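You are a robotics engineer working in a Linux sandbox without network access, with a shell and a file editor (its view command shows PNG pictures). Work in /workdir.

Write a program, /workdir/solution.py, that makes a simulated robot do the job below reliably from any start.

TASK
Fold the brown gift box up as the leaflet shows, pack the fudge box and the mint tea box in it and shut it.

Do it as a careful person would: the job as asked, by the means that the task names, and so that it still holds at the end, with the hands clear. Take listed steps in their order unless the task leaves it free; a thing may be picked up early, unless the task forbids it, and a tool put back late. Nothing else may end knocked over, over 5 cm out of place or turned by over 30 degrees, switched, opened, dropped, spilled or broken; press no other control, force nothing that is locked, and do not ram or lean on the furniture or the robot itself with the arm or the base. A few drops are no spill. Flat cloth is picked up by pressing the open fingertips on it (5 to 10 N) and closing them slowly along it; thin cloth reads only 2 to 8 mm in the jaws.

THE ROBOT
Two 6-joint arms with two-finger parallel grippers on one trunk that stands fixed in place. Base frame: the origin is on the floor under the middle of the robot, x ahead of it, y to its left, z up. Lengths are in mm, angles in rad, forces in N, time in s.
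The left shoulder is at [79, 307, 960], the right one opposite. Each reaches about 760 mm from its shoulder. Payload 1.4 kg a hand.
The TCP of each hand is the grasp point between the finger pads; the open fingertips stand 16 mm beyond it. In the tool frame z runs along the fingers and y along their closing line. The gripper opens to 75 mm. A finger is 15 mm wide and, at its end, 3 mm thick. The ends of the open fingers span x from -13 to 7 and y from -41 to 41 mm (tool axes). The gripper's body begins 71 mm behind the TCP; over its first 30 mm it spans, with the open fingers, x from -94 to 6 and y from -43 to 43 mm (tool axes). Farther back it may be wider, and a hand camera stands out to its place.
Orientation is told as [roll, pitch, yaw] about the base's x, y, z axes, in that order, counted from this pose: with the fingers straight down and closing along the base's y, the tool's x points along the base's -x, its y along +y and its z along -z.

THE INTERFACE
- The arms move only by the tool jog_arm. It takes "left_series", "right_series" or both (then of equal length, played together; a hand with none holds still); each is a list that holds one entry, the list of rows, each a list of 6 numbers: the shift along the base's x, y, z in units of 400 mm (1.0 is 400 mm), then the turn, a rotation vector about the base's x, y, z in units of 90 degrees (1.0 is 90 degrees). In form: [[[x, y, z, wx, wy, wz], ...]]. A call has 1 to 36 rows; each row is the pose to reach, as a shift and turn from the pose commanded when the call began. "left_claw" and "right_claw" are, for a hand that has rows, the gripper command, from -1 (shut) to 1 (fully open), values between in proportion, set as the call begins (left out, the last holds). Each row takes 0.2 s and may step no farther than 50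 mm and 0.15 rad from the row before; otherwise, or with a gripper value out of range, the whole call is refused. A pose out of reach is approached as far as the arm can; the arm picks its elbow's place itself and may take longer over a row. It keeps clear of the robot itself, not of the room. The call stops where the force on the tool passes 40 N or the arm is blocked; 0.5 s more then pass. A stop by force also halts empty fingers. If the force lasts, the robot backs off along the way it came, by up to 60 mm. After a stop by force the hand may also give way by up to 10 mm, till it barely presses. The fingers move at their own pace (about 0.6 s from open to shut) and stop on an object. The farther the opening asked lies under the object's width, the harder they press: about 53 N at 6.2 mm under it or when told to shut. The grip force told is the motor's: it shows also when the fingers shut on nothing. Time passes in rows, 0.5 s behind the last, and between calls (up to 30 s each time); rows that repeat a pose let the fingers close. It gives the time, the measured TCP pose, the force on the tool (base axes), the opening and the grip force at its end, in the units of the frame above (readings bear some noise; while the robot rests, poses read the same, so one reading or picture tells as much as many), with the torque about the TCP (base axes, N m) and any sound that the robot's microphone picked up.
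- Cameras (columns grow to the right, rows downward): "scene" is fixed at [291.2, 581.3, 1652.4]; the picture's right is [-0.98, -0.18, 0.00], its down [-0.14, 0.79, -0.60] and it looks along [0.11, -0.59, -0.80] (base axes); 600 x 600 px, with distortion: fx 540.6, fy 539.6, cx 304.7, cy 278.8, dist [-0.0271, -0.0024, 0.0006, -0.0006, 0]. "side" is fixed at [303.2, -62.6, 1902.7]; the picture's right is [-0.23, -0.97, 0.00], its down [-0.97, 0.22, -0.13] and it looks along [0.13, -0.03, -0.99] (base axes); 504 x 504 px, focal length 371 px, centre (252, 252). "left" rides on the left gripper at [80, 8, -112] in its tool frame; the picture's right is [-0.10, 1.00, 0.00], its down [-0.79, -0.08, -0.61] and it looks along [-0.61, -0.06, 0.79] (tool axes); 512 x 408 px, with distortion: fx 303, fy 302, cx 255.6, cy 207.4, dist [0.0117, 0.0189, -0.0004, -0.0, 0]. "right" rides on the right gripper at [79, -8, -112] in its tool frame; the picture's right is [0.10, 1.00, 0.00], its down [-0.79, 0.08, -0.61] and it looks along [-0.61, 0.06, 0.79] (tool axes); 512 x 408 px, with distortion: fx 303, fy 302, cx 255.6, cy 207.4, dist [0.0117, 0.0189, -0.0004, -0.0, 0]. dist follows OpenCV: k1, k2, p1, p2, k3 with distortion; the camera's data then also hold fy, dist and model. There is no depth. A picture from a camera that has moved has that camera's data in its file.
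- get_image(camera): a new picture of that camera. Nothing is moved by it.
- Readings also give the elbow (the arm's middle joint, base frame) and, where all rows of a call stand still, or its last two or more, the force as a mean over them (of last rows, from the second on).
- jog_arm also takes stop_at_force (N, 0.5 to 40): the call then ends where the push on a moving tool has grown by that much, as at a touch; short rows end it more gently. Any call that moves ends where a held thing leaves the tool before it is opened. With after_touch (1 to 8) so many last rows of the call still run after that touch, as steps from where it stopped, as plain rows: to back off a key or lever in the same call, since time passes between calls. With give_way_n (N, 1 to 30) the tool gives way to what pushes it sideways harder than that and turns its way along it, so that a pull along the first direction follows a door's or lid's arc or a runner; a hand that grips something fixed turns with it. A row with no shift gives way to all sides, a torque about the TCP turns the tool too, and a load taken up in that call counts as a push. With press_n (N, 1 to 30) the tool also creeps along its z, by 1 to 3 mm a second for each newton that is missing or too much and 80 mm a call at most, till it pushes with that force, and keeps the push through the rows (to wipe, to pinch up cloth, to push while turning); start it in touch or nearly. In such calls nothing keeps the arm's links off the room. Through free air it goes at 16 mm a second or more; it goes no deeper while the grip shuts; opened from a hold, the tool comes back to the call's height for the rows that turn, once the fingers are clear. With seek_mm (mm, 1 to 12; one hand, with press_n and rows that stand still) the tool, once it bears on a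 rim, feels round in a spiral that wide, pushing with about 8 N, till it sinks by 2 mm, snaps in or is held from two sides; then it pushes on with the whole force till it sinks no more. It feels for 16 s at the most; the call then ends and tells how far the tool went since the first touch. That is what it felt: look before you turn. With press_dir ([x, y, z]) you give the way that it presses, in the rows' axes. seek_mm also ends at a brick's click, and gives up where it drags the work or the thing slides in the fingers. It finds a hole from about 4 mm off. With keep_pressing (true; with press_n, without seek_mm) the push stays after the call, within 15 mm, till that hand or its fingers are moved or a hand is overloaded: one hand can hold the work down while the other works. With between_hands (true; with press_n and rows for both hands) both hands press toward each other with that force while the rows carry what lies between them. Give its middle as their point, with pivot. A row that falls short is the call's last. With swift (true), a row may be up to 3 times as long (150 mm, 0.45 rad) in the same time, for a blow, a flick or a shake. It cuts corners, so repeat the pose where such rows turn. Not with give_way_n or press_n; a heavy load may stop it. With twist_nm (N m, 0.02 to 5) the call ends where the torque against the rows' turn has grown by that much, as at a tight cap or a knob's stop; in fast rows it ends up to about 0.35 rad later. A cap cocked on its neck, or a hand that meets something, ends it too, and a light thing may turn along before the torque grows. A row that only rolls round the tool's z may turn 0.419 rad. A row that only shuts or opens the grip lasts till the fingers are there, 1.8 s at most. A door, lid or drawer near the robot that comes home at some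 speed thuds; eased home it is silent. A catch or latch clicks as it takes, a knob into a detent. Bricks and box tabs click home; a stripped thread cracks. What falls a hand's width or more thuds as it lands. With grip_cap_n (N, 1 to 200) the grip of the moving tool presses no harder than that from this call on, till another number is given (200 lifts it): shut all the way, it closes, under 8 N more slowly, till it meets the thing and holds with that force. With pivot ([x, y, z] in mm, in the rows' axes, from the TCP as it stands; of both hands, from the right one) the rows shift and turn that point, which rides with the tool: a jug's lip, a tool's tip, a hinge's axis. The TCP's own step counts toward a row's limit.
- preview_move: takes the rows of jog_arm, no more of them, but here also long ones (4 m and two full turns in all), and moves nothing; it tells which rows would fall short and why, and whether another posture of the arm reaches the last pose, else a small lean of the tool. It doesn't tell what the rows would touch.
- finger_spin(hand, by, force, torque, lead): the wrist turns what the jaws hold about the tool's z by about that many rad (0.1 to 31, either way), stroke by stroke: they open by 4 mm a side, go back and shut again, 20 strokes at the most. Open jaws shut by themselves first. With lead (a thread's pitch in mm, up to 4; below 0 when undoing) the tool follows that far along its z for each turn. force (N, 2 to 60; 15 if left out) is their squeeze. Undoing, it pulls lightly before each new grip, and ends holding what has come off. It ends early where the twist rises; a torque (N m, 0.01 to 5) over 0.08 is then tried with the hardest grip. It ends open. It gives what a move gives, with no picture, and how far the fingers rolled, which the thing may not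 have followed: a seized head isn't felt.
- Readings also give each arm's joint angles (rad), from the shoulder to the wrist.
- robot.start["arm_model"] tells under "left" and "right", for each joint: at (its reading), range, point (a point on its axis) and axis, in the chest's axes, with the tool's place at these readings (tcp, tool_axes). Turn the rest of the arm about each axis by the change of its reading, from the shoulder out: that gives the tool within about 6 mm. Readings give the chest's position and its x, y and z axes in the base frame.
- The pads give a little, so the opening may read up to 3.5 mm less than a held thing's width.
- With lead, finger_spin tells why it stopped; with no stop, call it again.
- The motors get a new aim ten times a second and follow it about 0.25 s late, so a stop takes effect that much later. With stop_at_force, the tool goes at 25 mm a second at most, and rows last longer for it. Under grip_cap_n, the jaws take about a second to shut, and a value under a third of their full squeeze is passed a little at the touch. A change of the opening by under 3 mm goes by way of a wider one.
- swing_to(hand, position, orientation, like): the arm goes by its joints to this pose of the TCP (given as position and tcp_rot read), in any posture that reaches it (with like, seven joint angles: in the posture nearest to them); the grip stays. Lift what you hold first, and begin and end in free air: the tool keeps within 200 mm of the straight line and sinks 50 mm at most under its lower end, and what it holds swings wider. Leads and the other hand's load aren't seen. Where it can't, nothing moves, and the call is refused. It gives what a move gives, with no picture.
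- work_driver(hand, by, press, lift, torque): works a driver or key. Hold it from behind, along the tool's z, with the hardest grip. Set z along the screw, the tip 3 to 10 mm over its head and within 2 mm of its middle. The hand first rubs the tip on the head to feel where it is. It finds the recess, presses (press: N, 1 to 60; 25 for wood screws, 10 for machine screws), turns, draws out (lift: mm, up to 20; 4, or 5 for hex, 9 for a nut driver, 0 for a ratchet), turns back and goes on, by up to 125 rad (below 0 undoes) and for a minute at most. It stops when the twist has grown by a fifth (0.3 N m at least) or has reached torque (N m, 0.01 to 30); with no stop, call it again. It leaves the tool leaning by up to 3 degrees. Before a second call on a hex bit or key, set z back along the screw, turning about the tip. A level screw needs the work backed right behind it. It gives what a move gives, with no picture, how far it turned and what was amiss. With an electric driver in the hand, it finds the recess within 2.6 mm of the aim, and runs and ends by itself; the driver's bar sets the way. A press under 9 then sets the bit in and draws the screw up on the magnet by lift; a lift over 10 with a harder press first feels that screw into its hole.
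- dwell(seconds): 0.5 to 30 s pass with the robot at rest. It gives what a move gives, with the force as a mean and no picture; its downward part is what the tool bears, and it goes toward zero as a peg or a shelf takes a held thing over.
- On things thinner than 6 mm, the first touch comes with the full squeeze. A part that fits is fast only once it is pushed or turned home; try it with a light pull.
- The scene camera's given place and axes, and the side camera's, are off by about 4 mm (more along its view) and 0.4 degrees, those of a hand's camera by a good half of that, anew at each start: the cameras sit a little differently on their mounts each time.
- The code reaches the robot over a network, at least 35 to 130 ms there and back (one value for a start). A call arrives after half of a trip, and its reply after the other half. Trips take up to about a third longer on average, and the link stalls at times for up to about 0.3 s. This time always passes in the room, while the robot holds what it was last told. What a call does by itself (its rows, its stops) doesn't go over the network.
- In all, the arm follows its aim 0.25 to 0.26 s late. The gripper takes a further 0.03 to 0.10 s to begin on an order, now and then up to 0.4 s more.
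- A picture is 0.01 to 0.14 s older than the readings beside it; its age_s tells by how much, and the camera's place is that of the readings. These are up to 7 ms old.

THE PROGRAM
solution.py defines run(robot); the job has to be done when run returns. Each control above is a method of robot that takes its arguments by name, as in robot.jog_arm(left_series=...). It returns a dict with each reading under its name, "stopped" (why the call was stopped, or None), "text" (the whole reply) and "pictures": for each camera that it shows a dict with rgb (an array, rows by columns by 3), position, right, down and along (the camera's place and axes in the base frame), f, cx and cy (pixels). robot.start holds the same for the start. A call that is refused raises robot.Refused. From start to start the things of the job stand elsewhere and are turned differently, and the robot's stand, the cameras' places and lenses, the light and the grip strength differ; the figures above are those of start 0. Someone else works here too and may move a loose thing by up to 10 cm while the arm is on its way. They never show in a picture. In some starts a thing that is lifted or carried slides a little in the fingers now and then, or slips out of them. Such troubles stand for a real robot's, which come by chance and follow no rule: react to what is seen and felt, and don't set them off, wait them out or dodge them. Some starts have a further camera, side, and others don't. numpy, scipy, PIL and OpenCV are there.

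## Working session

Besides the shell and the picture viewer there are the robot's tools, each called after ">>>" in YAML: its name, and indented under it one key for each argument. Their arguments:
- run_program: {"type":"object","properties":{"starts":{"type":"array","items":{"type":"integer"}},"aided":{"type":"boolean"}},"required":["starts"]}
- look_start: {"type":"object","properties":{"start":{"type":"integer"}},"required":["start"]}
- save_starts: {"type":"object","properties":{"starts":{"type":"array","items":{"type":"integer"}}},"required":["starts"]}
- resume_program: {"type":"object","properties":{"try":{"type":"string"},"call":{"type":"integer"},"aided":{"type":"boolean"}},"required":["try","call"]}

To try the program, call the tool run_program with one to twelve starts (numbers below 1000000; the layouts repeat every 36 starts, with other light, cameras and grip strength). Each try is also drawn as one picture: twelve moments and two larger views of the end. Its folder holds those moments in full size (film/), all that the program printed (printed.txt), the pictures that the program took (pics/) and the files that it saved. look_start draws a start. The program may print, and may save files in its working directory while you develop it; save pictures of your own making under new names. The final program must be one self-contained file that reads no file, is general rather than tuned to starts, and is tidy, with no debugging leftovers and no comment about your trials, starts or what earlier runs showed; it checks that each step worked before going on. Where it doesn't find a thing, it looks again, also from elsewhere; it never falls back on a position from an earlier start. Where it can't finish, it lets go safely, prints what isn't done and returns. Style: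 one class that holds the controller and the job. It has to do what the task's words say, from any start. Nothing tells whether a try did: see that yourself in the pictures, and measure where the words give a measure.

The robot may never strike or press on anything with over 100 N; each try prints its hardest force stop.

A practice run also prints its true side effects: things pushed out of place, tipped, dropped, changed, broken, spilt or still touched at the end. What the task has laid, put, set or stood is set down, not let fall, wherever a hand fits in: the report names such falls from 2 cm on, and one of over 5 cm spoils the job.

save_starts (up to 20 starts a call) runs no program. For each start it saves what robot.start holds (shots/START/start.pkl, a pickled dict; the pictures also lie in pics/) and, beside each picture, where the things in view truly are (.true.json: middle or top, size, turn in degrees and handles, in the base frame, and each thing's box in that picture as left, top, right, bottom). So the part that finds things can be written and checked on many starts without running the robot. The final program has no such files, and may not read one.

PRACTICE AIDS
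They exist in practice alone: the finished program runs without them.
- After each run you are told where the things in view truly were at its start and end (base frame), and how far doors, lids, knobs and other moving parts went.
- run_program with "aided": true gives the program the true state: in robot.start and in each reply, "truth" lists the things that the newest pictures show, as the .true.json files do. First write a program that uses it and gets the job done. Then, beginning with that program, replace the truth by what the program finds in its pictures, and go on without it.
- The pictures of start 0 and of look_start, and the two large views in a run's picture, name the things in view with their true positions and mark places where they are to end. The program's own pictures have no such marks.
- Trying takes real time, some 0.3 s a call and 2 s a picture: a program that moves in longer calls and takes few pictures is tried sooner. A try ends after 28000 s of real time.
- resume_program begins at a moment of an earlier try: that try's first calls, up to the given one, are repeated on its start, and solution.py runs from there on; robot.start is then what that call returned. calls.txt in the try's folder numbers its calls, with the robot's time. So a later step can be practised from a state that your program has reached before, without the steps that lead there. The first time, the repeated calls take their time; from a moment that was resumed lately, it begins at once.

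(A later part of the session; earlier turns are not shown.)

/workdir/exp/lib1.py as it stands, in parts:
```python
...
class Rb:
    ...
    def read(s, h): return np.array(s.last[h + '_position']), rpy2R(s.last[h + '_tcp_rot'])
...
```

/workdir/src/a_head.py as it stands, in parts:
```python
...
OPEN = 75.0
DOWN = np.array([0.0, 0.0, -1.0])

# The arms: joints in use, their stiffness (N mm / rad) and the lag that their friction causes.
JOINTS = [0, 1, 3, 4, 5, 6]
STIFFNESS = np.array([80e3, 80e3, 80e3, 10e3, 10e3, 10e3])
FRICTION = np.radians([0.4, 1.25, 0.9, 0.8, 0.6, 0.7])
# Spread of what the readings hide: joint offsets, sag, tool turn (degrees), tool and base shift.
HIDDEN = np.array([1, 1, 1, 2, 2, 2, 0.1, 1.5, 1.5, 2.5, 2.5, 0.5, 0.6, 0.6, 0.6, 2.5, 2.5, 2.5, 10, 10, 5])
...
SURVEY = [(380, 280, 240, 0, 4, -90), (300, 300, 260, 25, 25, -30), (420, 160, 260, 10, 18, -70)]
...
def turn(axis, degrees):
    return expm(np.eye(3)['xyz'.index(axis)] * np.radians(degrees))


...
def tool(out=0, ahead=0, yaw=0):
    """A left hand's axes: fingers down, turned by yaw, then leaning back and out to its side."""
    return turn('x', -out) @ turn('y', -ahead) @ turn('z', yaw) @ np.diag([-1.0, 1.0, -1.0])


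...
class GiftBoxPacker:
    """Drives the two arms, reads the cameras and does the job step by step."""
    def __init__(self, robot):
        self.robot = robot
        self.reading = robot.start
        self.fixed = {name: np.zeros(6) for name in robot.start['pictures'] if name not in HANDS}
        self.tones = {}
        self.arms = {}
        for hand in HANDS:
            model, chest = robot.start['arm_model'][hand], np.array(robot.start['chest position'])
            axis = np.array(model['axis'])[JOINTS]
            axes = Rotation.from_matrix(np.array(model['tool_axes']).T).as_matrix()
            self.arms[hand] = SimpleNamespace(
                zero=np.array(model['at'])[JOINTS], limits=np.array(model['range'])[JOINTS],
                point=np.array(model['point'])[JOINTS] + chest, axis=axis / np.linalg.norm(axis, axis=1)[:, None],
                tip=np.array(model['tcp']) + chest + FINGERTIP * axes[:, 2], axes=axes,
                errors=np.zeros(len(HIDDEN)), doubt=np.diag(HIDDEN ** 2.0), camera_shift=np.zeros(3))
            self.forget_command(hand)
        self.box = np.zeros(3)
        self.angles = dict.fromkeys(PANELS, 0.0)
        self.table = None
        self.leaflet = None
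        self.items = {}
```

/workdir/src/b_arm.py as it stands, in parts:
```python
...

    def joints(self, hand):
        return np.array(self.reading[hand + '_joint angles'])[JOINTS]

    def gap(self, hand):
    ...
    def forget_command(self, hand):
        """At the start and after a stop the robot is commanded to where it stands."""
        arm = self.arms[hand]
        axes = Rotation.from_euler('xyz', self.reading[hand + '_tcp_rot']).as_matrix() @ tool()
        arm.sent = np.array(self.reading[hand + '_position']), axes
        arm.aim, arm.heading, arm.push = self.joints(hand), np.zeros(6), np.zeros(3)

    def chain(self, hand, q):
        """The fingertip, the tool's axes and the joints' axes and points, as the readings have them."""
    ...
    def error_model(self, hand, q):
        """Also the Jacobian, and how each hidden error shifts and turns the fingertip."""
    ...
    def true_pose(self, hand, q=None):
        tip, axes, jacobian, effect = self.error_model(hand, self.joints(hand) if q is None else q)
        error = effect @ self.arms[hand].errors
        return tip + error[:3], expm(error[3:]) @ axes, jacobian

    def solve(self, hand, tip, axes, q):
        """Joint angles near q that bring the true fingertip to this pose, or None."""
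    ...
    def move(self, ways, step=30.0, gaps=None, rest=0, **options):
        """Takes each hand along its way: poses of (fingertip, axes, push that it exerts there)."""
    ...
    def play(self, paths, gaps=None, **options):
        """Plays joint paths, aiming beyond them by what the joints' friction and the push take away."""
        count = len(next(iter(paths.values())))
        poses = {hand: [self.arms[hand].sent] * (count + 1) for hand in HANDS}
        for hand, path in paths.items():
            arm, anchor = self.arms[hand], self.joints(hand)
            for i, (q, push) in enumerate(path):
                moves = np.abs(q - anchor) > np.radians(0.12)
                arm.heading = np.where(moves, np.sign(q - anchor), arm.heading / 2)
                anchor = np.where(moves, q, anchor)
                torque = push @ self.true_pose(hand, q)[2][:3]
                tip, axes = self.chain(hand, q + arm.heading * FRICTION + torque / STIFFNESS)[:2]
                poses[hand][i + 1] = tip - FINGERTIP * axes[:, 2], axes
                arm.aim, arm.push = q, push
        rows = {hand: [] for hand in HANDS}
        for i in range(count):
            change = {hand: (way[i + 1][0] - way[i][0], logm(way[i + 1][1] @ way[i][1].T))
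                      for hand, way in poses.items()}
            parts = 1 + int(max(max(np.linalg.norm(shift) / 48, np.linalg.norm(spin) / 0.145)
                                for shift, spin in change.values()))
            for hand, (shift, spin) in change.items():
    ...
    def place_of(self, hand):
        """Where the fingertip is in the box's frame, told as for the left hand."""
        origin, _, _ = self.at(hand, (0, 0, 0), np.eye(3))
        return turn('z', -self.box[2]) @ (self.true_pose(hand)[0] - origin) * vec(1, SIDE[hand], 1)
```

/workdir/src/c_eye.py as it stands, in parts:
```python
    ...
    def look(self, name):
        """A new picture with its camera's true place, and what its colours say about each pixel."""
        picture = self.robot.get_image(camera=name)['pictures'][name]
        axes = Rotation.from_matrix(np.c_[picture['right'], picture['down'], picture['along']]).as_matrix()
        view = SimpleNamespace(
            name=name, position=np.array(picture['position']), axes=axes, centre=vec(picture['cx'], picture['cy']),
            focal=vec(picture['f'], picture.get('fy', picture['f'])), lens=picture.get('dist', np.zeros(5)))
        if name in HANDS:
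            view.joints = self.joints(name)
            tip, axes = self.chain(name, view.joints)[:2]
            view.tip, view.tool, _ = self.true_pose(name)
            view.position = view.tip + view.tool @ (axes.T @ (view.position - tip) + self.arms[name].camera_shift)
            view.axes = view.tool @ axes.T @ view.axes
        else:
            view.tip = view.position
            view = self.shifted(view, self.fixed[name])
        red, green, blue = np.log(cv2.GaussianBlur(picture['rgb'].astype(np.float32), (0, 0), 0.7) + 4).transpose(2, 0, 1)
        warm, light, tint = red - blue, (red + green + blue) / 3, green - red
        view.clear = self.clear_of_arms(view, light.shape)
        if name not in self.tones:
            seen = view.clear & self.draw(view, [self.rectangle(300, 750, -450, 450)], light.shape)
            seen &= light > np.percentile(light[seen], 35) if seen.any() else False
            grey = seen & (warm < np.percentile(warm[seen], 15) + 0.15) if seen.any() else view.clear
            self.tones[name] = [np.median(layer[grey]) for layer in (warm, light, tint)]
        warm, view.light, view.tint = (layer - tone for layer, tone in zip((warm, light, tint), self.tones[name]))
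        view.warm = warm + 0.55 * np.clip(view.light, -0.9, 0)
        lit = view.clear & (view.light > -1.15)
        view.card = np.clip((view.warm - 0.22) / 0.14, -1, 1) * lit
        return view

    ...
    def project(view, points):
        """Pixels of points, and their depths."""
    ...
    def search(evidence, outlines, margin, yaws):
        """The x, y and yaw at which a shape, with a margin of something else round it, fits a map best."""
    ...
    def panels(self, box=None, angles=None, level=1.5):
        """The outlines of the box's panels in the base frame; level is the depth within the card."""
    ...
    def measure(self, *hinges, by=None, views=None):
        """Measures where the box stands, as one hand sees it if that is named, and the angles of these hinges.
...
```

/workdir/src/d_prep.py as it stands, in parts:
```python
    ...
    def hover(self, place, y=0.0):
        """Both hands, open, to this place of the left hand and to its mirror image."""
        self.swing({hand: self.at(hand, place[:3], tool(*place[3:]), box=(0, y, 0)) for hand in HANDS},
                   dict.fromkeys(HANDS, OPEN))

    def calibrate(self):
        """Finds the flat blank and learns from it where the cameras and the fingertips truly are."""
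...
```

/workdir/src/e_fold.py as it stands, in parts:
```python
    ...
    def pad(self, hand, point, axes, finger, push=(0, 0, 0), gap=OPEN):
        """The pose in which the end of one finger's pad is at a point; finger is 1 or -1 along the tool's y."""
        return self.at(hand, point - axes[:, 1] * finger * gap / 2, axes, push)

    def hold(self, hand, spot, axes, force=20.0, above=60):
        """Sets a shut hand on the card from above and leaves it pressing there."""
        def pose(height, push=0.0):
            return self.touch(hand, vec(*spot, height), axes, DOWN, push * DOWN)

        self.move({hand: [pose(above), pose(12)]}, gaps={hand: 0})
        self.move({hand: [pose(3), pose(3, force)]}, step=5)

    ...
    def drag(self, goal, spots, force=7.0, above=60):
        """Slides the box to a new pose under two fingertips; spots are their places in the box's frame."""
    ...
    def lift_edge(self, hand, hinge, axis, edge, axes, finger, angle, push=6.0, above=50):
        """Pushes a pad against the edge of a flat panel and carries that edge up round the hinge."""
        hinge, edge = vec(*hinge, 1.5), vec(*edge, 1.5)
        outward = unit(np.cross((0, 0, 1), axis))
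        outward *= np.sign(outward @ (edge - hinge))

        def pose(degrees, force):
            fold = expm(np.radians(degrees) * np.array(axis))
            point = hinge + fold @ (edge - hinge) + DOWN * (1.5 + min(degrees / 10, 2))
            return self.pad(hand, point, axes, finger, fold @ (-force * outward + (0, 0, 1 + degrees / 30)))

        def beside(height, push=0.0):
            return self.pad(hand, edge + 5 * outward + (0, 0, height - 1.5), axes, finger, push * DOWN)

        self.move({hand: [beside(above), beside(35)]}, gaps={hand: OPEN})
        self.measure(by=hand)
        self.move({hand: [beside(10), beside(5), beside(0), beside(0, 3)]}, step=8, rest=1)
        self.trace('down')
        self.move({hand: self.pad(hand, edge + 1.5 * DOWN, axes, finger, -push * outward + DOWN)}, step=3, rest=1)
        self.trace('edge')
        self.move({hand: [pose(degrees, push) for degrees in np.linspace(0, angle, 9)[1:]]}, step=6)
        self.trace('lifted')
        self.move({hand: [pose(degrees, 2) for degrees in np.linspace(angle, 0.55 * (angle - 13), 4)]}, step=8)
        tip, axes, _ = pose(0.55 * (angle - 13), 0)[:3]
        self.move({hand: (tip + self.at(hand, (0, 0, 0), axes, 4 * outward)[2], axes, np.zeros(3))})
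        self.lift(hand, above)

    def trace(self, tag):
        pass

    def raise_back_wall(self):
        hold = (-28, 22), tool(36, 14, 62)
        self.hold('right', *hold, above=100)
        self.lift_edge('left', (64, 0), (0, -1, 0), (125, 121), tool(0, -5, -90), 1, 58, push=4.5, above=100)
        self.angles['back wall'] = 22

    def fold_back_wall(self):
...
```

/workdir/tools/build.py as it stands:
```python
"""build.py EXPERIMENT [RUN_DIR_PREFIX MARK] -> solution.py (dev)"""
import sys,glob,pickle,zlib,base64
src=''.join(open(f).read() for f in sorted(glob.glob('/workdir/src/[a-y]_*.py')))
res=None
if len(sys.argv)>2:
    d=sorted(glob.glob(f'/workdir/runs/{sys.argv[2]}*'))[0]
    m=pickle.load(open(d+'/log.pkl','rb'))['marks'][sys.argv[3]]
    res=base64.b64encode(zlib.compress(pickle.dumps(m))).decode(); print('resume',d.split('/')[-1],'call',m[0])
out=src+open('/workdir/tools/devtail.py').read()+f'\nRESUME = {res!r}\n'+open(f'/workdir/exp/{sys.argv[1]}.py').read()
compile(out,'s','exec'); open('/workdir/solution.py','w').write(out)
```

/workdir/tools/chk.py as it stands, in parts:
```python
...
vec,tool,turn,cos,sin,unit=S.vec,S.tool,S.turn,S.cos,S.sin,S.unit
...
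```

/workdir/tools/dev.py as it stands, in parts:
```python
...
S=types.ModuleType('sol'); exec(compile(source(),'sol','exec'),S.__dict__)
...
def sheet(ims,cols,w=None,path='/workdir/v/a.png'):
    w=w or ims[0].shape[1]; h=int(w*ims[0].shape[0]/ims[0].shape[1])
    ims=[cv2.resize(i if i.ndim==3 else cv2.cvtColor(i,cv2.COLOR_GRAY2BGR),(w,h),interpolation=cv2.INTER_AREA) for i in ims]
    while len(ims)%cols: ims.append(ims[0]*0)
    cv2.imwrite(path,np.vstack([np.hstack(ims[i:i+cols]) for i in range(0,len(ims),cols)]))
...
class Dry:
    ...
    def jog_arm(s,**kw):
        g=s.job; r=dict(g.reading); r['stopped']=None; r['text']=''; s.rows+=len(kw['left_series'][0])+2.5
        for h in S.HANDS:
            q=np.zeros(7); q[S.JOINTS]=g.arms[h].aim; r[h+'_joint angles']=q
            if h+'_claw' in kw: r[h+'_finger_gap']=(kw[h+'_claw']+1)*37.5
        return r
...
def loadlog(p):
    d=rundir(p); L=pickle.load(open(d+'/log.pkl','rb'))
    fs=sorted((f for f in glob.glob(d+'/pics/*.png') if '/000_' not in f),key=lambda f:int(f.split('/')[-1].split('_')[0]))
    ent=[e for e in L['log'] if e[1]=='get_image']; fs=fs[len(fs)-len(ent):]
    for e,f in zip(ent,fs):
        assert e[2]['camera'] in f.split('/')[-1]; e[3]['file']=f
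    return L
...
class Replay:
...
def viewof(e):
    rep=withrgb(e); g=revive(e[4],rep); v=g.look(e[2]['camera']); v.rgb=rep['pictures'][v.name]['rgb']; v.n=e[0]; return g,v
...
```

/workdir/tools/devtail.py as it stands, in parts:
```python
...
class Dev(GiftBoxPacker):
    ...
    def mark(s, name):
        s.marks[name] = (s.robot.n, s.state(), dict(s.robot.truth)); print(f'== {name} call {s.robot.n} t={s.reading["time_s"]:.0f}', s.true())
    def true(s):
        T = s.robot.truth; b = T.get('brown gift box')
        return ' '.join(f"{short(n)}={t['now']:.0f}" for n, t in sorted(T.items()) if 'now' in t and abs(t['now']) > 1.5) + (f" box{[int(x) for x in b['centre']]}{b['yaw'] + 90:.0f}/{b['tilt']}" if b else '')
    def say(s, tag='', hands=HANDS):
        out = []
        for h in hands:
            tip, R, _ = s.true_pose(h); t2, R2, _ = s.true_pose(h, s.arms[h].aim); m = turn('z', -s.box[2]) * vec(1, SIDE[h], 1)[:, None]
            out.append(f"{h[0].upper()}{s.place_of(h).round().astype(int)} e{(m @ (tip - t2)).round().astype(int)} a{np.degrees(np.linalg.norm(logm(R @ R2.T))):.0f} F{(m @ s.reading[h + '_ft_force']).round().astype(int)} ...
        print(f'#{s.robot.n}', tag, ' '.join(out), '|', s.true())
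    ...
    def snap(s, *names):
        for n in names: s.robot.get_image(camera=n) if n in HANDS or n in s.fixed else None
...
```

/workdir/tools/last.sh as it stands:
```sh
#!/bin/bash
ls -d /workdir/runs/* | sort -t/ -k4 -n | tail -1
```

>>> resume_program:
  try: "012_start14"
  call: 52
  aided: true

```text
start 14: the program ran to its end; ended at 86 s after 17 calls; force stops 0; side effects: welcome box is still touched; picture: runs/015_start14/film.png
truly, at the start (base frame, mm): brown gift box middle [305.0, -44.0, 741.0], turned -75.0 degrees; fudge box middle [209.0, 333.0, 750.0], turned -4.0 degrees; brown gift box inside top [309.0, -43.0, 743.0], turned -75.0 degrees; mint tea box middle [247.0, -374.0, 750.0], turned 145.0 degrees; brown gift box left outer wall middle [268.0, 87.0, 741.0], turned to 0.0 degrees (shut 90.0, open 0.0); brown gift box left back ear middle [362.0, 105.0, 741.0], turned to 0.0 degrees (shut 90.0, open 0.0); brown gift box left wall top middle [259.0, 122.0, 741.0], turned to 0.0 degrees (shut 90.0, open 0.0); brown gift box left inner wall middle [249.0, 156.0, 741.0], turned to 0.0 degrees (shut 90.0, open 0.0); brown gift box back wall middle [398.0, -18.0, 741.0], turned to -0.0 degrees (shut 90.0, open 0.0); brown gift box left front ear middle [179.0, 55.0, 741.0], turned to -0.0 degrees (shut 90.0, open 0.0); brown gift box left lid wing middle [459.0, 119.0, 741.0], turned to 0.0 degrees (shut 90.0, open 0.0); brown gift box right front ear middle [247.0, -193.0, 741.0], turned to -0.0 degrees (shut 90.0, open 0.0); brown gift box right outer wall middle [341.0, -175.0, 741.0], turned to 0.0 degrees (shut 90.0, open 0.0); brown gift box right wall top middle [351.0, -210.0, 741.0], turned to 0.0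 degrees (shut 90.0, open 0.0); brown gift box front wall middle [212.0, -70.0, 741.0], turned to 0.0 degrees (shut 90.0, open 0.0); brown gift box lid middle [489.0, 7.0, 741.0], turned to -0.0 degrees (shut 90.0, open 0.0)
truly, at the end (base frame, mm): brown gift box middle [321.0, 15.0, 741.0], turned -69.0 degrees; fudge box middle [209.0, 333.0, 750.0], turned -4.0 degrees; brown gift box inside top [324.0, 16.0, 743.0], turned -69.0 degrees; mint tea box middle [247.0, -374.0, 750.0], turned 145.0 degrees; brown gift box front wall middle [231.0, -20.0, 742.0], turned to 0.1 degrees (shut 90.0, open 0.0); brown gift box right outer wall middle [369.0, -112.0, 742.0], turned to 0.0 degrees (shut 90.0, open 0.0); brown gift box right front ear middle [278.0, -139.0, 742.0], turned to 0.1 degrees (shut 90.0, open 0.0); brown gift box back wall middle [411.0, 49.0, 741.0], turned to -0.0 degrees (shut 90.0, open 0.0); brown gift box left back ear middle [364.0, 169.0, 742.0], turned to 0.4 degrees (shut 90.0, open 0.0); brown gift box right wall top middle [382.0, -146.0, 742.0], turned to 0.0 degrees (shut 90.0, open 0.0); brown gift box right back ear middle [455.0, -71.0, 742.0], turned to 0.1 degrees (shut 90.0, open 0.0); brown gift box left outer wall middle [272.0, 142.0, 742.0], turned to 0.1 degrees (shut 90.0, open 0.0); brown gift box left front ear middle [186.0, 101.0, 742.0], turned to 0.0 degrees (shut 90.0, open 0.0); brown gift box left lid wing middle [459.0, 192.0, 742.0], turned to 0.0 degrees (shut 90.0, open 0.0); brown gift box left wall top middle [259.0, 175.0, 742.0], turned to 0.1 degrees (shut 90.0, open 0.0); brown gift box right inner wall middle [395.0, -179.0, 742.0], turned to 0.0 degrees (shut 90.0, open 0.0)
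truly, parts that move: brown gift box left outer wall turns from 90 (shut) to 0 (open) degrees: 0 at the start, 0 to 0.1 on the way, 0.1 at the end; brown gift box left back ear turns from 90 (shut) to 0 (open) degrees: 0 at the start, 0 to 0.4 on the way, 0.4 at the end; brown gift box left wall top turns from 90 (shut) to 0 (open) degrees: 0 at the start, 0 to 0.1 on the way, 0.1 at the end; brown gift box left inner wall turns from 90 (shut) to 0 (open) degrees: 0 at the start, 0 to 0.1 on the way, 0.1 at the end; brown gift box back wall turns from 90 (shut) to 0 (open) degrees: -0 at the start, -0 to -0 on the way, -0 at the end; brown gift box left front ear turns from 90 (shut) to 0 (open) degrees: -0 at the start, -0 to -0 on the way, 0 at the end; brown gift box left lid wing turns from 90 (shut) to 0 (open) degrees: 0 at the start, 0 to 0 on the way, 0 at the end; brown gift box right front ear turns from 90 (shut) to 0 (open) degrees: -0 at the start, -0 to 0.1 on the way, 0.1 at the end
#59 EST 0.74 [322.3  15.7  20.4] d[4.7 2.5 1. ]  |  box[321, 15, 741]21/0
#60 down L[ 92 123   4] e[-1  2  1] a0 F[0 0 4] g74.9 R[-40  20   4] e[-5  4 -4] a1 F[-1  0 20] g0.0 |  box[321, 15, 741]21/0
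#61 edge L[ 86 123   4] e[-1  2  1] a0 F[ 5 -1  3] g75.0 R[-40  20   4] e[-5  4 -3] a1 F[-2  1 21] g0.0 |  box[321, 15, 741]21/0
#62 lifted L[ 27 134  48] e[-32  13  -5] a7 F[ 2 -1 -1] g75.0 R[-41  19   4] e[-6  3 -3] a1 F[-2  1 21] g0.0 |  box[321, 15, 741]21/0
#69 EST 0.78 [318.4  20.2  20.7] d[-4.   4.6  0.3] bawa=0 Lbaea=-5 |  box[321, 15, 741]21/0
== lift1 call 69 t=86  box[321, 15, 741]21/0
```

```bash
cd /workdir && cat > exp/f3.py <<'EOF'
def experiment(g):
    Dev.trace = lambda s, tag: (s.say(tag), s.snap('left'))
    g.raise_back_wall()
EOF
python3 tools/build.py f3 012 pose1
cat > tools/show.py <<'EOF'
"""show.py RUN regex cols width [zoom] : logged pictures with the model drawn on"""
import sys,re; sys.path.insert(0,'/workdir/tools')
from chk import *
run=sys.argv[1]
if run=='last': run=sorted(glob.glob('/workdir/runs/*'))[-1].split('/')[-1]
L=loadlog(run); ims=[]; zoom=float(sys.argv[5]) if len(sys.argv)>5 else 1; ov=len(sys.argv)<7
E=[e for e in L['log'] if e[1]=='get_image']
for i,e in enumerate(E):
    if not re.search(sys.argv[2],f"{e[0]}_{e[2]['camera']}"): continue
    g,v=viewof(e); im=v.rgb[...,::-1].copy(); im=(255*(im/255.)**.8).astype(np.uint8); k=2
    im=cv2.resize(im,None,fx=k,fy=k,interpolation=cv2.INTER_CUBIC)
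    nxt=next((x for x in E[i+1:] if x[0]>e[0] and not all(y[1]=='get_image' for y in L['log'] if e[0]<=y[0]<=x[0])),None)
    if ov:
        for P in g.panels(level=3):
            q,d=g.project(v,P)
            if d.min()>10: cv2.polylines(im,[np.round((q*k+(k-1)/2)*8).astype(np.int32)],True,(255,255,0),1,cv2.LINE_AA,3)
    H,W=im.shape[:2]
    c=(g.project(v,v.tip if v.name in S.HANDS else vec(g.box[0],g.box[1],780))[0]*k); w=W/zoom; h=w*.8
    x0=int(np.clip(c[0]-w/2,0,W-w)); y0=int(np.clip(c[1]-h/2,0,max(H-h,0))); im=im[y0:y0+int(h),x0:x0+int(w)]
    if v.name in S.HANDS: im=im[::-1,::-1]
    im=cv2.resize(im,(800,640)); cv2.putText(im,f'{e[0]} {v.name}',(6,30),0,1,(255,255,0),2); ims.append(im)
sheet(ims,int(sys.argv[3]),int(sys.argv[4])); print(run,len(ims))
EOF
```

```text
resume 012_start14 call 52
```

>>> resume_program:
  try: "012_start14"
  call: 52
  aided: true

```text
start 14: the program ran to its end; ended at 86 s after 16 calls; force stops 0; side effects: welcome box is still touched; picture: runs/016_start14/film.png
truly, at the start (base frame, mm): brown gift box middle [305.0, -44.0, 741.0], turned -75.0 degrees; fudge box middle [209.0, 333.0, 750.0], turned -4.0 degrees; brown gift box inside top [309.0, -43.0, 743.0], turned -75.0 degrees; mint tea box middle [247.0, -374.0, 750.0], turned 145.0 degrees; brown gift box left outer wall middle [268.0, 87.0, 741.0], turned to 0.0 degrees (shut 90.0, open 0.0); brown gift box left back ear middle [362.0, 105.0, 741.0], turned to 0.0 degrees (shut 90.0, open 0.0); brown gift box left wall top middle [259.0, 122.0, 741.0], turned to 0.0 degrees (shut 90.0, open 0.0); brown gift box left inner wall middle [249.0, 156.0, 741.0], turned to 0.0 degrees (shut 90.0, open 0.0); brown gift box back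 wall middle [398.0, -18.0, 741.0], turned to -0.0 degrees (shut 90.0, open 0.0); brown gift box left front ear middle [179.0, 55.0, 741.0], turned to -0.0 degrees (shut 90.0, open 0.0); brown gift box left lid wing middle [459.0, 119.0, 741.0], turned to 0.0 degrees (shut 90.0, open 0.0); brown gift box right front ear middle [247.0, -193.0, 741.0], turned to -0.0 degrees (shut 90.0, open 0.0); brown gift box right outer wall middle [341.0, -175.0, 741.0], turned to 0.0 degrees (shut 90.0, open 0.0); brown gift box right wall top middle [351.0, -210.0, 741.0], turned to 0.0 degrees (shut 90.0, open 0.0); brown gift box front wall middle [212.0, -70.0, 741.0], turned to 0.0 degrees (shut 90.0, open 0.0); brown gift box lid middle [489.0, 7.0, 741.0], turned to -0.0 degrees (shut 90.0, open 0.0)
truly, at the end (base frame, mm): brown gift box middle [321.0, 15.0, 741.0], turned -69.0 degrees; fudge box middle [209.0, 333.0, 750.0], turned -4.0 degrees; brown gift box inside top [325.0, 17.0, 743.0], turned -69.0 degrees; mint tea box middle [247.0, -374.0, 750.0], turned 145.0 degrees; brown gift box front wall middle [231.0, -19.0, 742.0], turned to 0.1 degrees (shut 90.0, open 0.0); brown gift box right outer wall middle [369.0, -112.0, 742.0], turned to 0.0 degrees (shut 90.0, open 0.0); brown gift box right front ear middle [278.0, -139.0, 742.0], turned to 0.1 degrees (shut 90.0, open 0.0); brown gift box back wall middle [412.0, 50.0, 741.0], turned to -0.0 degrees (shut 90.0, open 0.0); brown gift box left back ear middle [365.0, 169.0, 742.0], turned to 0.5 degrees (shut 90.0, open 0.0); brown gift box right wall top middle [382.0, -145.0, 742.0], turned to 0.0 degrees (shut 90.0, open 0.0); brown gift box right back ear middle [456.0, -71.0, 742.0], turned to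 0.1 degrees (shut 90.0, open 0.0); brown gift box left outer wall middle [273.0, 142.0, 742.0], turned to 0.1 degrees (shut 90.0, open 0.0); brown gift box left front ear middle [187.0, 102.0, 742.0], turned to 0.0 degrees (shut 90.0, open 0.0); brown gift box left lid wing middle [460.0, 192.0, 742.0], turned to 0.0 degrees (shut 90.0, open 0.0); brown gift box left wall top middle [260.0, 176.0, 742.0], turned to 0.1 degrees (shut 90.0, open 0.0); brown gift box right inner wall middle [395.0, -178.0, 742.0], turned to 0.0 degrees (shut 90.0, open 0.0)
truly, parts that move: brown gift box left outer wall turns from 90 (shut) to 0 (open) degrees: 0 at the start, 0 to 0.1 on the way, 0.1 at the end; brown gift box left back ear turns from 90 (shut) to 0 (open) degrees: 0 at the start, 0 to 0.5 on the way, 0.5 at the end; brown gift box left wall top turns from 90 (shut) to 0 (open) degrees: 0 at the start, 0 to 0.1 on the way, 0.1 at the end; brown gift box left inner wall turns from 90 (shut) to 0 (open) degrees: 0 at the start, 0 to 0.1 on the way, 0.1 at the end; brown gift box back wall turns from 90 (shut) to 0 (open) degrees: -0 at the start, -0 to -0 on the way, -0 at the end; brown gift box left front ear turns from 90 (shut) to 0 (open) degrees: -0 at the start, -0 to -0 on the way, 0 at the end; brown gift box left lid wing turns from 90 (shut) to 0 (open) degrees: 0 at the start, 0 to 0 on the way, 0 at the end; brown gift box right front ear turns from 90 (shut) to 0 (open) degrees: -0 at the start, -0 to 0.1 on the way, 0.1 at the end
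#59 EST 0.72 [322.4  16.4  20.4] d[4.7 3.2 1. ]  |  box[321, 15, 741]21/0
#60 down L[ 91 122   4] e[-1  1  1] a0 F[0 1 5] g74.9 R[-40  20   4] e[-5  3 -4] a1 F[-2  0 20] g0.0 |  box[321, 15, 741]21/0
#62 edge L[ 86 122   4] e[-2  1  1] a0 F[4 0 4] g75.0 R[-40  20   4] e[-5  3 -4] a1 F[-2  1 21] g0.0 |  box[321, 15, 741]21/0
#64 lifted L[ 27 134  47] e[-32  13  -6] a8 F[ 2 -2 -2] g75.0 R[-41  19   4] e[-5  3 -3] a1 F[-2  2 22] g0.0 |  box[321, 15, 741]21/0
```

```bash
cd /workdir && python3 tools/show.py last left 2 700 1.3
```

```text
016_start14 4
```

View /workdir/v/a.png

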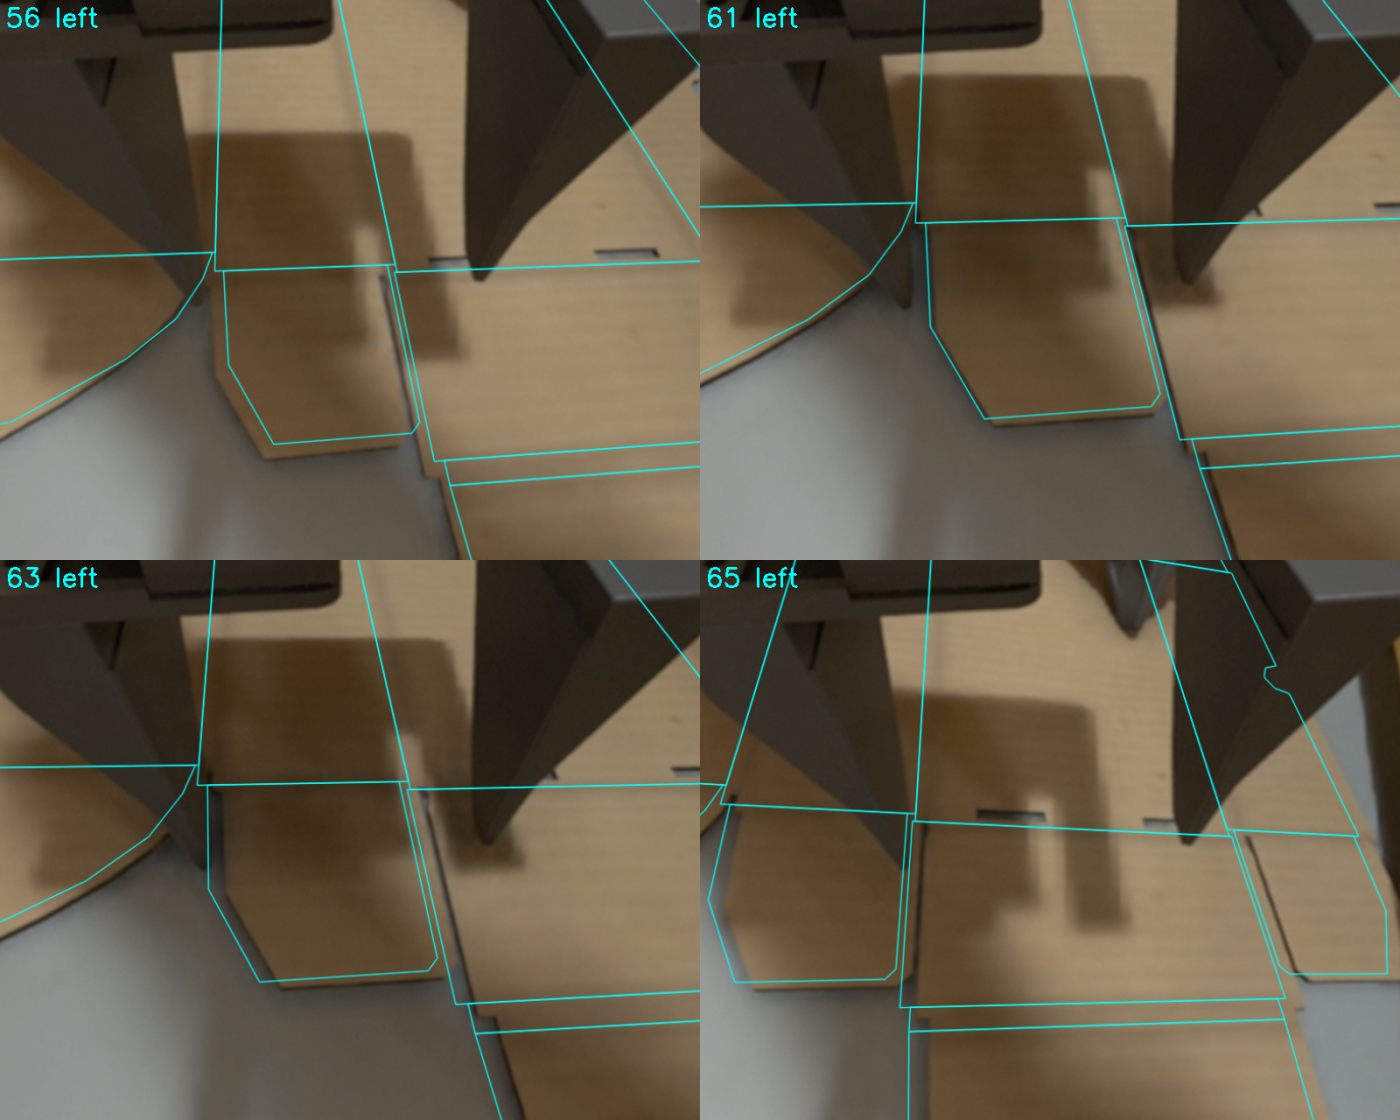

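```bash
cd /workdir && cat tools/hid.py; cd tools; python3 hid.py 2>&1 | tail -30
```

```text
import sys; sys.path.insert(0,'/workdir/exp')
from lib0 import *
np.set_printoptions(precision=2)
res=pickle.load(open('/workdir/v/fits.pkl','rb'))
def sk(v): return np.array([[0,-v[2],v[1]],[v[2],0,-v[0]],[-v[1],v[0],0]])
for run in ('005_start0','005_start6'):
  log=pickle.load(open(f'/workdir/runs/{run}/log.pkl','rb')); st=log[0][1]
  for h in H:
    K=Kin(st['arm_model'][h],np.array(st['chest position']))
    D=[r for r in res if r['run']==run and r['h']==h and r['n']>70 and r['r']<.4]
    if not D: continue
    Y=[];JJ=[];JT=[];JB=[];G=[];BK=[];mount=[]
    for r in D:
        q=np.array(r['rep'][h+'_joint angles'])[[0,1,3,4,5,6]]; p,R,ax,pt=K.fk(q)
        cp=np.array(r['cam']['position']); cR=Rot.from_matrix(np.c_[r['cam']['right'],r['cam']['down'],r['cam']['along']]).as_matrix()
        mount.append(R.T@(cp-p))
        fp,fR=r['fit']; dR=fR@cR.T; w=Rot.from_matrix(dR).as_rotvec()
        tip=p+R[:,2]*16; dt=fp+dR@(tip-cp)-tip
        Y.append(np.r_[dt,w*100])
        J=np.r_[np.cross(ax,tip-pt).T,ax.T*100]; JJ.append(J*np.pi/180)
        JT.append(np.block([[R,np.zeros((3,3))],[np.zeros((3,3)),R*100*np.pi/180]]))
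        JB.append(np.eye(6)[:,:3])
        com=p+R@np.array([-44,0,-110]); g=np.cross(ax,com-pt)[:,2]/300; G.append(J*g*np.pi/180)
        pc,Rc=[l for l in log[:r['i']] if l[0]=='jog'][-1][3][h]
        e=np.linalg.solve(J,np.r_[pc-p,100*Rot.from_matrix(Rc@R.T).as_rotvec()]); BK.append(J*np.tanh(np.degrees(e)/.5)*np.pi/180)
    Y=np.array(Y); print(run,h,len(D),'mount',np.mean(mount,0),np.std(mount,0),'\n raw tip err mean',Y.mean(0),'sd',Y.std(0))
    for name,parts in (('base',[JB]),('joints',[JJ]),('tool',[JT]),('tool+base',[JT,JB]),('joints+tool+base',[JJ,JT,JB]),('j+t+b+grav',[JJ,JT,JB,G]),('j+t+b+grav+back',[JJ,JT,JB,G,BK])):
        M=np.concatenate([np.array(x) for x in parts],2); M2=M.reshape(-1,M.shape[2])
        x=np.linalg.solve(M2.T@M2+np.eye(M2.shape[1])*.3,M2.T@Y.ravel()); print('  ',name,'res',(Y-M@x).std(0),'\n        x',x)
   base res [2.02 2.45 1.36 0.92 1.1  1.45] 
        x [-1.82 -2.46 -2.28]
   joints res [2.03 2.22 1.26 0.92 1.14 1.44] 
        x [-0.07 -0.18  0.7  -0.29  0.42 -0.18]
   tool res [2.53 2.47 1.22 0.93 1.2  1.39] 
        x [ 1.63 -2.35  0.56  0.33  0.11 -0.02]
   tool+base res [1.99 2.4  1.28 0.93 1.2  1.39] 
        x [ 0.68 -0.54 -0.57  0.33  0.11 -0.02 -1.25 -2.08 -2.49]
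   joints+tool+base res [1.99 2.   1.16 0.91 1.14 1.42] 
        x [ 0.1  -0.6   1.23 -0.34  0.38 -0.11  0.37 -0.3  -0.47  0.04  0.05  0.11  3.24 -0.26 -0.61]
   j+t+b+grav res [1.69 2.   1.2  0.94 1.12 1.41] 
        x [ 0.25 -0.67 -0.26 -0.66  0.54 -0.17  0.34 -0.68  0.47  0.05  0.14  0.35  2.92 -0.76  0.2   0.    0.02 -1.9  -1.34 -0.23 -0.01]
   j+t+b+grav+back res [1.49 1.76 1.12 0.71 0.75 0.93] 
        x [ 0.2  -0.45 -0.94 -0.48  0.49 -0.27  0.27 -0.82  0.73  0.09  0.07  0.36  0.49 -1.28 -0.15  0.   -0.08 -1.92 -1.81  0.47 -0.   -0.24 -0.13 -0.14 -0.42 -0.26 -0.71]
005_start6 left 29 mount [  79.44    7.68 -111.1 ] [0.78 1.4  1.21] 
 raw tip err mean [-0.68  3.21 -5.46  1.55  2.14  1.03] sd [1.93 2.41 2.   0.6  0.85 0.81]
   base res [1.93 2.41 2.   0.6  0.85 0.81] 
        x [-0.68  3.18 -5.41]
   joints res [1.51 1.81 1.81 0.51 0.66 0.84] 
        x [-0.18  0.79 -0.42  1.04  0.52  0.43]
   tool res [3.05 2.1  2.15 1.02 1.01 0.77] 
        x [ 0.06  3.65  3.64 -1.03  0.26 -0.88]
   tool+base res [1.59 1.56 2.23 1.02 1.01 0.77] 
        x [ 0.34 -0.21  4.76 -1.03  0.26 -0.88 -1.55  5.27 -1.63]
   joints+tool+base res [1.29 0.81 1.23 0.49 0.64 0.77] 
        x [ 0.02 -0.49  0.74  1.07  0.3   0.42  0.56 -0.37  3.65 -0.26 -0.14 -0.13  4.81  1.64 -1.18]
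   j+t+b+grav res [1.23 0.85 1.2  0.49 0.56 0.78] 
        x [ 0.01  0.37  0.03  0.73  0.44  0.45  0.69 -0.45  3.77 -0.19 -0.03 -0.1   3.61  1.88  0.4   0.    0.38 -0.62 -1.04  1.03 -0.01]
   j+t+b+grav+back res [0.93 0.88 0.98 0.45 0.5  0.6 ] 
        x [ 0.08  0.32 -0.51  0.86  0.46  0.31  0.73 -0.05  3.38 -0.21  0.01 -0.27  3.02  2.38  0.    0.    0.21 -0.88 -1.    0.34 -0.   -0.09 -0.11 -0.02 -0.21  0.08 -0.35]
```

```bash
cd /workdir && python3 - <<'EOF'
p='src/a_head.py'; s=open(p).read()
s=s.replace("""# The arms: joints in use, their stiffness (N mm / rad) and the lag that their friction causes.""","""# The arms: joints in use, their stiffness (N mm / rad), the lag that their friction causes, and
# the play and the share of flex that lie between the motors and the links.""")
s=s.replace("# Spread of what the readings hide","PLAY = np.radians([0.17, 0.1, 0.08, 0.3, 0.15, 0.5])\nFLEX = 0.08\n# Spread of what the readings hide")
s=s.replace("errors=np.zeros(len(HIDDEN)), doubt=np.diag(HIDDEN ** 2.0), camera_shift=np.zeros(3))","errors=np.zeros(len(HIDDEN)), doubt=np.diag(HIDDEN ** 2.0), camera_shift=np.zeros(3), lag=np.zeros(6))")
s=s.replace("""    def joints(self, hand):
        return np.array(self.reading[hand + '_joint angles'])[JOINTS]
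""","")
open(p,'w').write(s)
p='src/b_arm.py'; s=open(p).read()
s=s.replace("""    def joints(self, hand):
        return np.array(self.reading[hand + '_joint angles'])[JOINTS]
""","""    def motors(self, hand):
        return np.array(self.reading[hand + '_joint angles'])[JOINTS]

    def joints(self, hand):
        return self.motors(hand) - self.arms[hand].lag
""")
s=s.replace("arm.aim, arm.heading, arm.push = self.joints(hand), np.zeros(6), np.zeros(3)","arm.aim, arm.heading, arm.side, arm.push = self.joints(hand), np.zeros(6), np.zeros(6), np.zeros(3)")
s=s.replace("""                anchor = np.where(moves, q, anchor)
                torque = push @ self.true_pose(hand, q)[2][:3]
                tip, axes = self.chain(hand, q + arm.heading * FRICTION + torque / STIFFNESS)[:2]
""","""                anchor, arm.side = np.where(moves, q, anchor), np.where(moves, arm.heading, arm.side)
                give = push @ self.true_pose(hand, q)[2][:3] / STIFFNESS
                arm.lag = arm.side * PLAY + FLEX * give
                tip, axes = self.chain(hand, q + arm.lag + arm.heading * FRICTION + give)[:2]
""")
open(p,'w').write(s)
p='src/c_eye.py'; s=open(p).read()
s=s.replace("tip, axes = self.chain(name, view.joints)[:2]","tip, axes = self.chain(name, self.motors(name))[:2]")
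open(p,'w').write(s)
p='tools/dev.py'; s=open(p).read()
s=s.replace("q[S.JOINTS]=g.arms[h].aim;","q[S.JOINTS]=g.arms[h].aim+g.arms[h].lag;")
open(p,'w').write(s)
EOF
grep -n "def joints" -A3 src/*.py | head; cat > /tmp/t.py <<'EOF'
import sys; sys.path.insert(0,'/workdir/tools')
from dev import *
np.set_printoptions(precision=2)
from multiprocessing import Pool
def go(run):
    S.PLAY=S.PLAY*0
    r=Replay(run); g=S.GiftBoxPacker(r); out={h:[] for h in S.HANDS}; inner=g.learn_errors
    def le(v,sg):
        n=len(sg); ok=inner(v,sg)
        if len(sg)>n: out[v.name].append((*sg[-1],g.error_model(v.name,v.joints)[2]*g.arms[v.name].side*np.radians(1)))
        return ok
    g.learn_errors=le; g.map_room=lambda v:None
    try: g.calibrate()
    except Exception as e: print(run,repr(e))
    return out
runs=['011_start3','011_start5','011_start14','011_start28']
with Pool(2) as P: R=P.map(go,runs)
pickle.dump(R,open('/tmp/R.pkl','wb'))
for run,o in zip(runs,R):
  for h,D in o.items():
    res=[]
    for sb in (1e-3,.4):
        pr=np.diag(np.r_[S.HIDDEN,[sb]*6]**-2.); E=[np.c_[e,b] for e,_,_,b in D]
        def fit(idx): return np.linalg.solve(pr+sum(E[i].T@D[i][2]@E[i] for i in idx),sum(E[i].T@D[i][2]@D[i][1] for i in idx))
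        x=fit(range(len(D))); loo=np.array([(D[i][1]-E[i]@fit([j for j in range(len(D)) if j!=i]))[:3] for i in range(len(D))])
        res.append(np.sqrt((loo**2).mean(0)))
    print(run,h,len(D),*res,x[-6:],x[6:12])
EOF
python3 /tmp/t.py
```

```text
src/b_arm.py:6:    def joints(self, hand):
src/b_arm.py-7-        return self.motors(hand) - self.arms[hand].lag
src/b_arm.py-8-
src/b_arm.py-9-    def gap(self, hand):
011_start3 left 10 [1.15 1.25 0.8 ] [1.3  0.9  0.73] [-0.18 -0.02 -0.01 -0.08 -0.07 -0.13] [ 0.    0.05 -0.13 -1.05  0.07  0.  ]
011_start3 right 10 [1.05 0.77 1.09] [0.95 0.78 1.28] [-0.13 -0.03 -0.06 -0.07 -0.03 -0.17] [ 0.    0.04 -0.55  0.07  0.88 -0.  ]
011_start5 left 10 [1.63 1.11 1.47] [1.26 1.25 1.47] [-0.14 -0.02  0.07 -0.1  -0.18 -0.23] [ 0.   -0.58 -0.11 -0.78  0.78  0.  ]
011_start5 right 10 [0.8  0.47 0.46] [0.76 0.55 0.54] [-0.07  0.04  0.08 -0.02 -0.06 -0.13] [ 0.    0.11 -0.12 -1.4   1.25 -0.  ]
011_start14 left 10 [1.16 0.84 1.12] [1.24 0.73 1.21] [-0.07  0.   -0.09 -0.11 -0.08 -0.31] [ 0.    0.24 -0.37 -0.83 -0.2  -0.  ]
011_start14 right 10 [0.94 0.83 0.89] [0.98 0.79 0.86] [-0.11 -0.   -0.03 -0.07 -0.06 -0.12] [ 0.   -0.05  0.07 -0.61  0.77 -0.  ]
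011_start28 left 10 [1.53 0.7  1.28] [1.47 0.75 1.38] [-0.07  0.07  0.06 -0.06 -0.19 -0.27] [ 0.    0.04 -0.15 -1.11  0.41 -0.  ]
011_start28 right 10 [2.04 1.24 1.29] [1.52 1.33 1.34] [-0.1  -0.06  0.04 -0.14 -0.1  -0.17] [ 0.   -0.08 -0.05 -1.57 -1.52 -0.  ]
```

```bash
cd /workdir && python3 - <<'EOF'
p='src/a_head.py'; s=open(p).read()
s=s.replace("PLAY = np.radians([0.17, 0.1, 0.08, 0.3, 0.15, 0.5])\nFLEX = 0.08","PLAY = np.radians([0.13, 0.02, 0.02, 0.12, 0.12, 0.25])\nFLEX = 0.07")
open(p,'w').write(s)
p='src/e_fold.py'; s=open(p).read()
s=s.replace("""        self.move({hand: [beside(10), beside(5), beside(0), beside(0, 3)]}, step=8, rest=1)
        self.trace('down')
        self.move({hand: self.pad(hand, edge + 1.5 * DOWN, axes, finger, -push * outward + DOWN)}, step=3, rest=1)
""","""        self.move({hand: [beside(10), beside(5), beside(0), beside(0, 1.5)]}, step=8, rest=1)
        self.trace('down')
        self.move({hand: [self.pad(hand, edge + 1.5 * DOWN, axes, finger, -force * outward) for force in (2, push)]},
                  step=3, rest=2)
""")
s=s.replace("push=4.5","push=6")
open(p,'w').write(s)
EOF
cat > exp/f1.py <<'EOF'
def experiment(g):
    g.calibrate()
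    g.mark('cal'); print(g.box, g.leaflet, g.table)
    g.drag(vec(320, 35, 22), [turn('z', -g.box[2])[:2, :2] @ (0, s * 110) for s in (1, -1)])
    g.hover(SURVEY[0])
    g.est()
    g.mark('pose1')
    g.raise_back_wall()
    g.measure('back wall', 'left back ear')
    g.mark('lift1')
    if g.angles['back wall'] < 12: return
    g.fold_back_wall()
    g.snap('scene', 'left', 'right'); g.mark('back')
EOF
python3 tools/build.py f1
```

```text
(no output)
```

>>> run_program:
  starts: [14]
  aided: true

```text
start 14: the program ran to its end; ended at 85 s after 65 calls; force stops 0; side effects: welcome box is still touched; picture: runs/017_start14/film.png
truly, at the start (base frame, mm): brown gift box middle [305.0, -44.0, 741.0], turned -75.0 degrees; fudge box middle [209.0, 333.0, 750.0], turned -4.0 degrees; brown gift box inside top [309.0, -43.0, 743.0], turned -75.0 degrees; mint tea box middle [247.0, -374.0, 750.0], turned 145.0 degrees; brown gift box left outer wall middle [268.0, 87.0, 741.0], turned to 0.0 degrees (shut 90.0, open 0.0); brown gift box left back ear middle [362.0, 105.0, 741.0], turned to 0.0 degrees (shut 90.0, open 0.0); brown gift box left wall top middle [259.0, 122.0, 741.0], turned to 0.0 degrees (shut 90.0, open 0.0); brown gift box left inner wall middle [249.0, 156.0, 741.0], turned to 0.0 degrees (shut 90.0, open 0.0); brown gift box back wall middle [398.0, -18.0, 741.0], turned to -0.0 degrees (shut 90.0, open 0.0); brown gift box left front ear middle [179.0, 55.0, 741.0], turned to -0.0 degrees (shut 90.0, open 0.0); brown gift box left lid wing middle [459.0, 119.0, 741.0], turned to 0.0 degrees (shut 90.0, open 0.0); brown gift box right front ear middle [247.0, -193.0, 741.0], turned to -0.0 degrees (shut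 90.0, open 0.0); brown gift box right outer wall middle [341.0, -175.0, 741.0], turned to 0.0 degrees (shut 90.0, open 0.0); brown gift box right wall top middle [351.0, -210.0, 741.0], turned to 0.0 degrees (shut 90.0, open 0.0); brown gift box front wall middle [212.0, -70.0, 741.0], turned to 0.0 degrees (shut 90.0, open 0.0); brown gift box lid middle [489.0, 7.0, 741.0], turned to -0.0 degrees (shut 90.0, open 0.0)
truly, at the end (base frame, mm): brown gift box middle [317.0, 14.0, 741.0], turned -70.0 degrees; fudge box middle [209.0, 333.0, 750.0], turned -4.0 degrees; brown gift box inside top [321.0, 16.0, 743.0], turned -70.0 degrees; mint tea box middle [247.0, -374.0, 750.0], turned 145.0 degrees; brown gift box front wall middle [227.0, -19.0, 742.0], turned to 0.3 degrees (shut 90.0, open 0.0); brown gift box right outer wall middle [365.0, -113.0, 742.0], turned to 0.2 degrees (shut 90.0, open 0.0); brown gift box right front ear middle [273.0, -139.0, 742.0], turned to 0.1 degrees (shut 90.0, open 0.0); brown gift box back wall middle [408.0, 48.0, 742.0], turned to 0.0 degrees (shut 90.0, open 0.0); brown gift box left back ear middle [362.0, 168.0, 742.0], turned to 1.2 degrees (shut 90.0, open 0.0); brown gift box right wall top middle [377.0, -147.0, 742.0], turned to 0.0 degrees (shut 90.0, open 0.0); brown gift box right back ear middle [451.0, -73.0, 742.0], turned to 0.2 degrees (shut 90.0, open 0.0); brown gift box left outer wall middle [270.0, 142.0, 742.0], turned to 0.2 degrees (shut 90.0, open 0.0); brown gift box left front ear middle [183.0, 102.0, 742.0], turned to 0.0 degrees (shut 90.0, open 0.0); brown gift box left lid wing middle [457.0, 191.0, 742.0], turned to 0.0 degrees (shut 90.0, open 0.0); brown gift box left wall top middle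 [257.0, 176.0, 742.0], turned to 0.1 degrees (shut 90.0, open 0.0); brown gift box right inner wall middle [390.0, -180.0, 742.0], turned to 0.0 degrees (shut 90.0, open 0.0)
truly, parts that move: brown gift box left outer wall turns from 90 (shut) to 0 (open) degrees: 0 at the start, 0 to 0.2 on the way, 0.2 at the end; brown gift box left back ear turns from 90 (shut) to 0 (open) degrees: 0 at the start, 0 to 1.2 on the way, 1.2 at the end; brown gift box left wall top turns from 90 (shut) to 0 (open) degrees: 0 at the start, 0 to 0.1 on the way, 0.1 at the end; brown gift box left inner wall turns from 90 (shut) to 0 (open) degrees: 0 at the start, 0 to 0.1 on the way, 0 at the end; brown gift box back wall turns from 90 (shut) to 0 (open) degrees: -0 at the start, -0 to -0 on the way, 0 at the end; brown gift box left front ear turns from 90 (shut) to 0 (open) degrees: -0 at the start, -0 to -0 on the way, 0 at the end; brown gift box left lid wing turns from 90 (shut) to 0 (open) degrees: 0 at the start, 0 to 0 on the way, 0 at the end; brown gift box right front ear turns from 90 (shut) to 0 (open) degrees: -0 at the start, -0 to 0.1 on the way, 0.1 at the end
== cal call 40 t=44  box[305, -44, 741]15/0
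[303.4 -40.1  15.2] [ 558.8 -141.3   -6.5] (np.float64(155.0), np.float64(830.0), np.float64(-595.0), np.float64(630.0))
#48 EST 0.93 [317.5  17.9  19.3] d[ -2.5 -17.1  -2.7]  |  box[318, 14, 742]20/0
== pose1 call 48 t=60  box[318, 14, 742]20/0
#55 EST 0.73 [320.   17.6  19.4] d[ 2.4 -0.3  0.1]  |  box[319, 14, 741]20/0
#56 down L[ 91 123   4] e[-1  2  1] a0 F[-2  2  4] g74.9 R[-33  15  10] e[-1  1  3] a0 F[-3  1 21] g0.0 |  box[319, 15, 741]20/0
#57 edge L[ 85 121   5] e[-2  0  1] a0 F[ 5 -1  2] g75.0 R[-33  15  10] e[-1  1  3] a0 F[-3  1 23] g0.0 |  box[319, 15, 741]20/0
#58 lifted L[ 20 135  46] e[-39  14  -7] a9 F[ 2 -2  0] g75.0 R[-34  15  10] e[-2  1  3] a0 F[-2  1 22] g0.0 |  box[317, 14, 741]20/0
#65 EST 0.76 [315.5  18.8  20.3] d[-4.5  1.2  1. ] bawa=-0 Lbaea=2 |  box[317, 14, 741]20/0
== lift1 call 65 t=85  box[317, 14, 741]20/0
```

```bash
cd /workdir && cat > exp/f4.py <<'EOF'
def experiment(g):
    g.hold('right', (-28, 22), tool(36, 14, 62), force=22, above=100)
    hand = 'left'; edge = vec(125, 121, 0); U = vec(1, 0, 0)
    for tilt, down, push in ((5, 1, 7), (5, 2.5, 8), (5, 4, 9), (12, 1, 7), (12, 2.5, 8), (2, 2.5, 8), (20, 2.5, 8), (12, 2.5, 6), (12, 0, 5)):
        axes = tool(0, -tilt, -90)
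        P = lambda p, f=(0, 0, 0): g.pad(hand, p, axes, 1, np.array(f, float))
        g.move({hand: [P(edge + (5, 0, 35))]}, gaps={hand: OPEN})
        GiftBoxPacker.measure(g, by=hand)
        g.move({hand: [P(edge + (4, 0, z), (0, 0, -f)) for z, f in ((10, 0), (5, 0), (0, 0), (0, down))]}, step=8, rest=1)
        z0 = g.place_of(hand) + axes[:, 1] * 37.5
        g.move({hand: [P(edge, (-f, 0, -down)) for f in (push / 2, push)]}, step=3, rest=2)
        z1 = g.place_of(hand) + axes[:, 1] * 37.5; F = turn('z', -g.box[2]) @ g.reading['left_ft_force']
        g.move({hand: [P(edge + (0, 0, 0), (-push, 0, 0)), P(edge + (-0.5, 0, 6), (-push, 0, 0)), P(edge + (-1.5, 0, 13), (-push, 0, 0))]}, step=4)
        z2 = g.place_of(hand) + axes[:, 1] * 37.5
        print(tilt, down, push, z0, z1, F.round(), z2, g.true())
        g.move({hand: [P(edge + (0, 0, 8), (-2, 0, 0)), P(edge + (5, 0, 8)), P(edge + (5, 0, 35))]}, step=8)
EOF
python3 tools/build.py f4 017 pose1
```

```text
resume 017_start14 call 48
```

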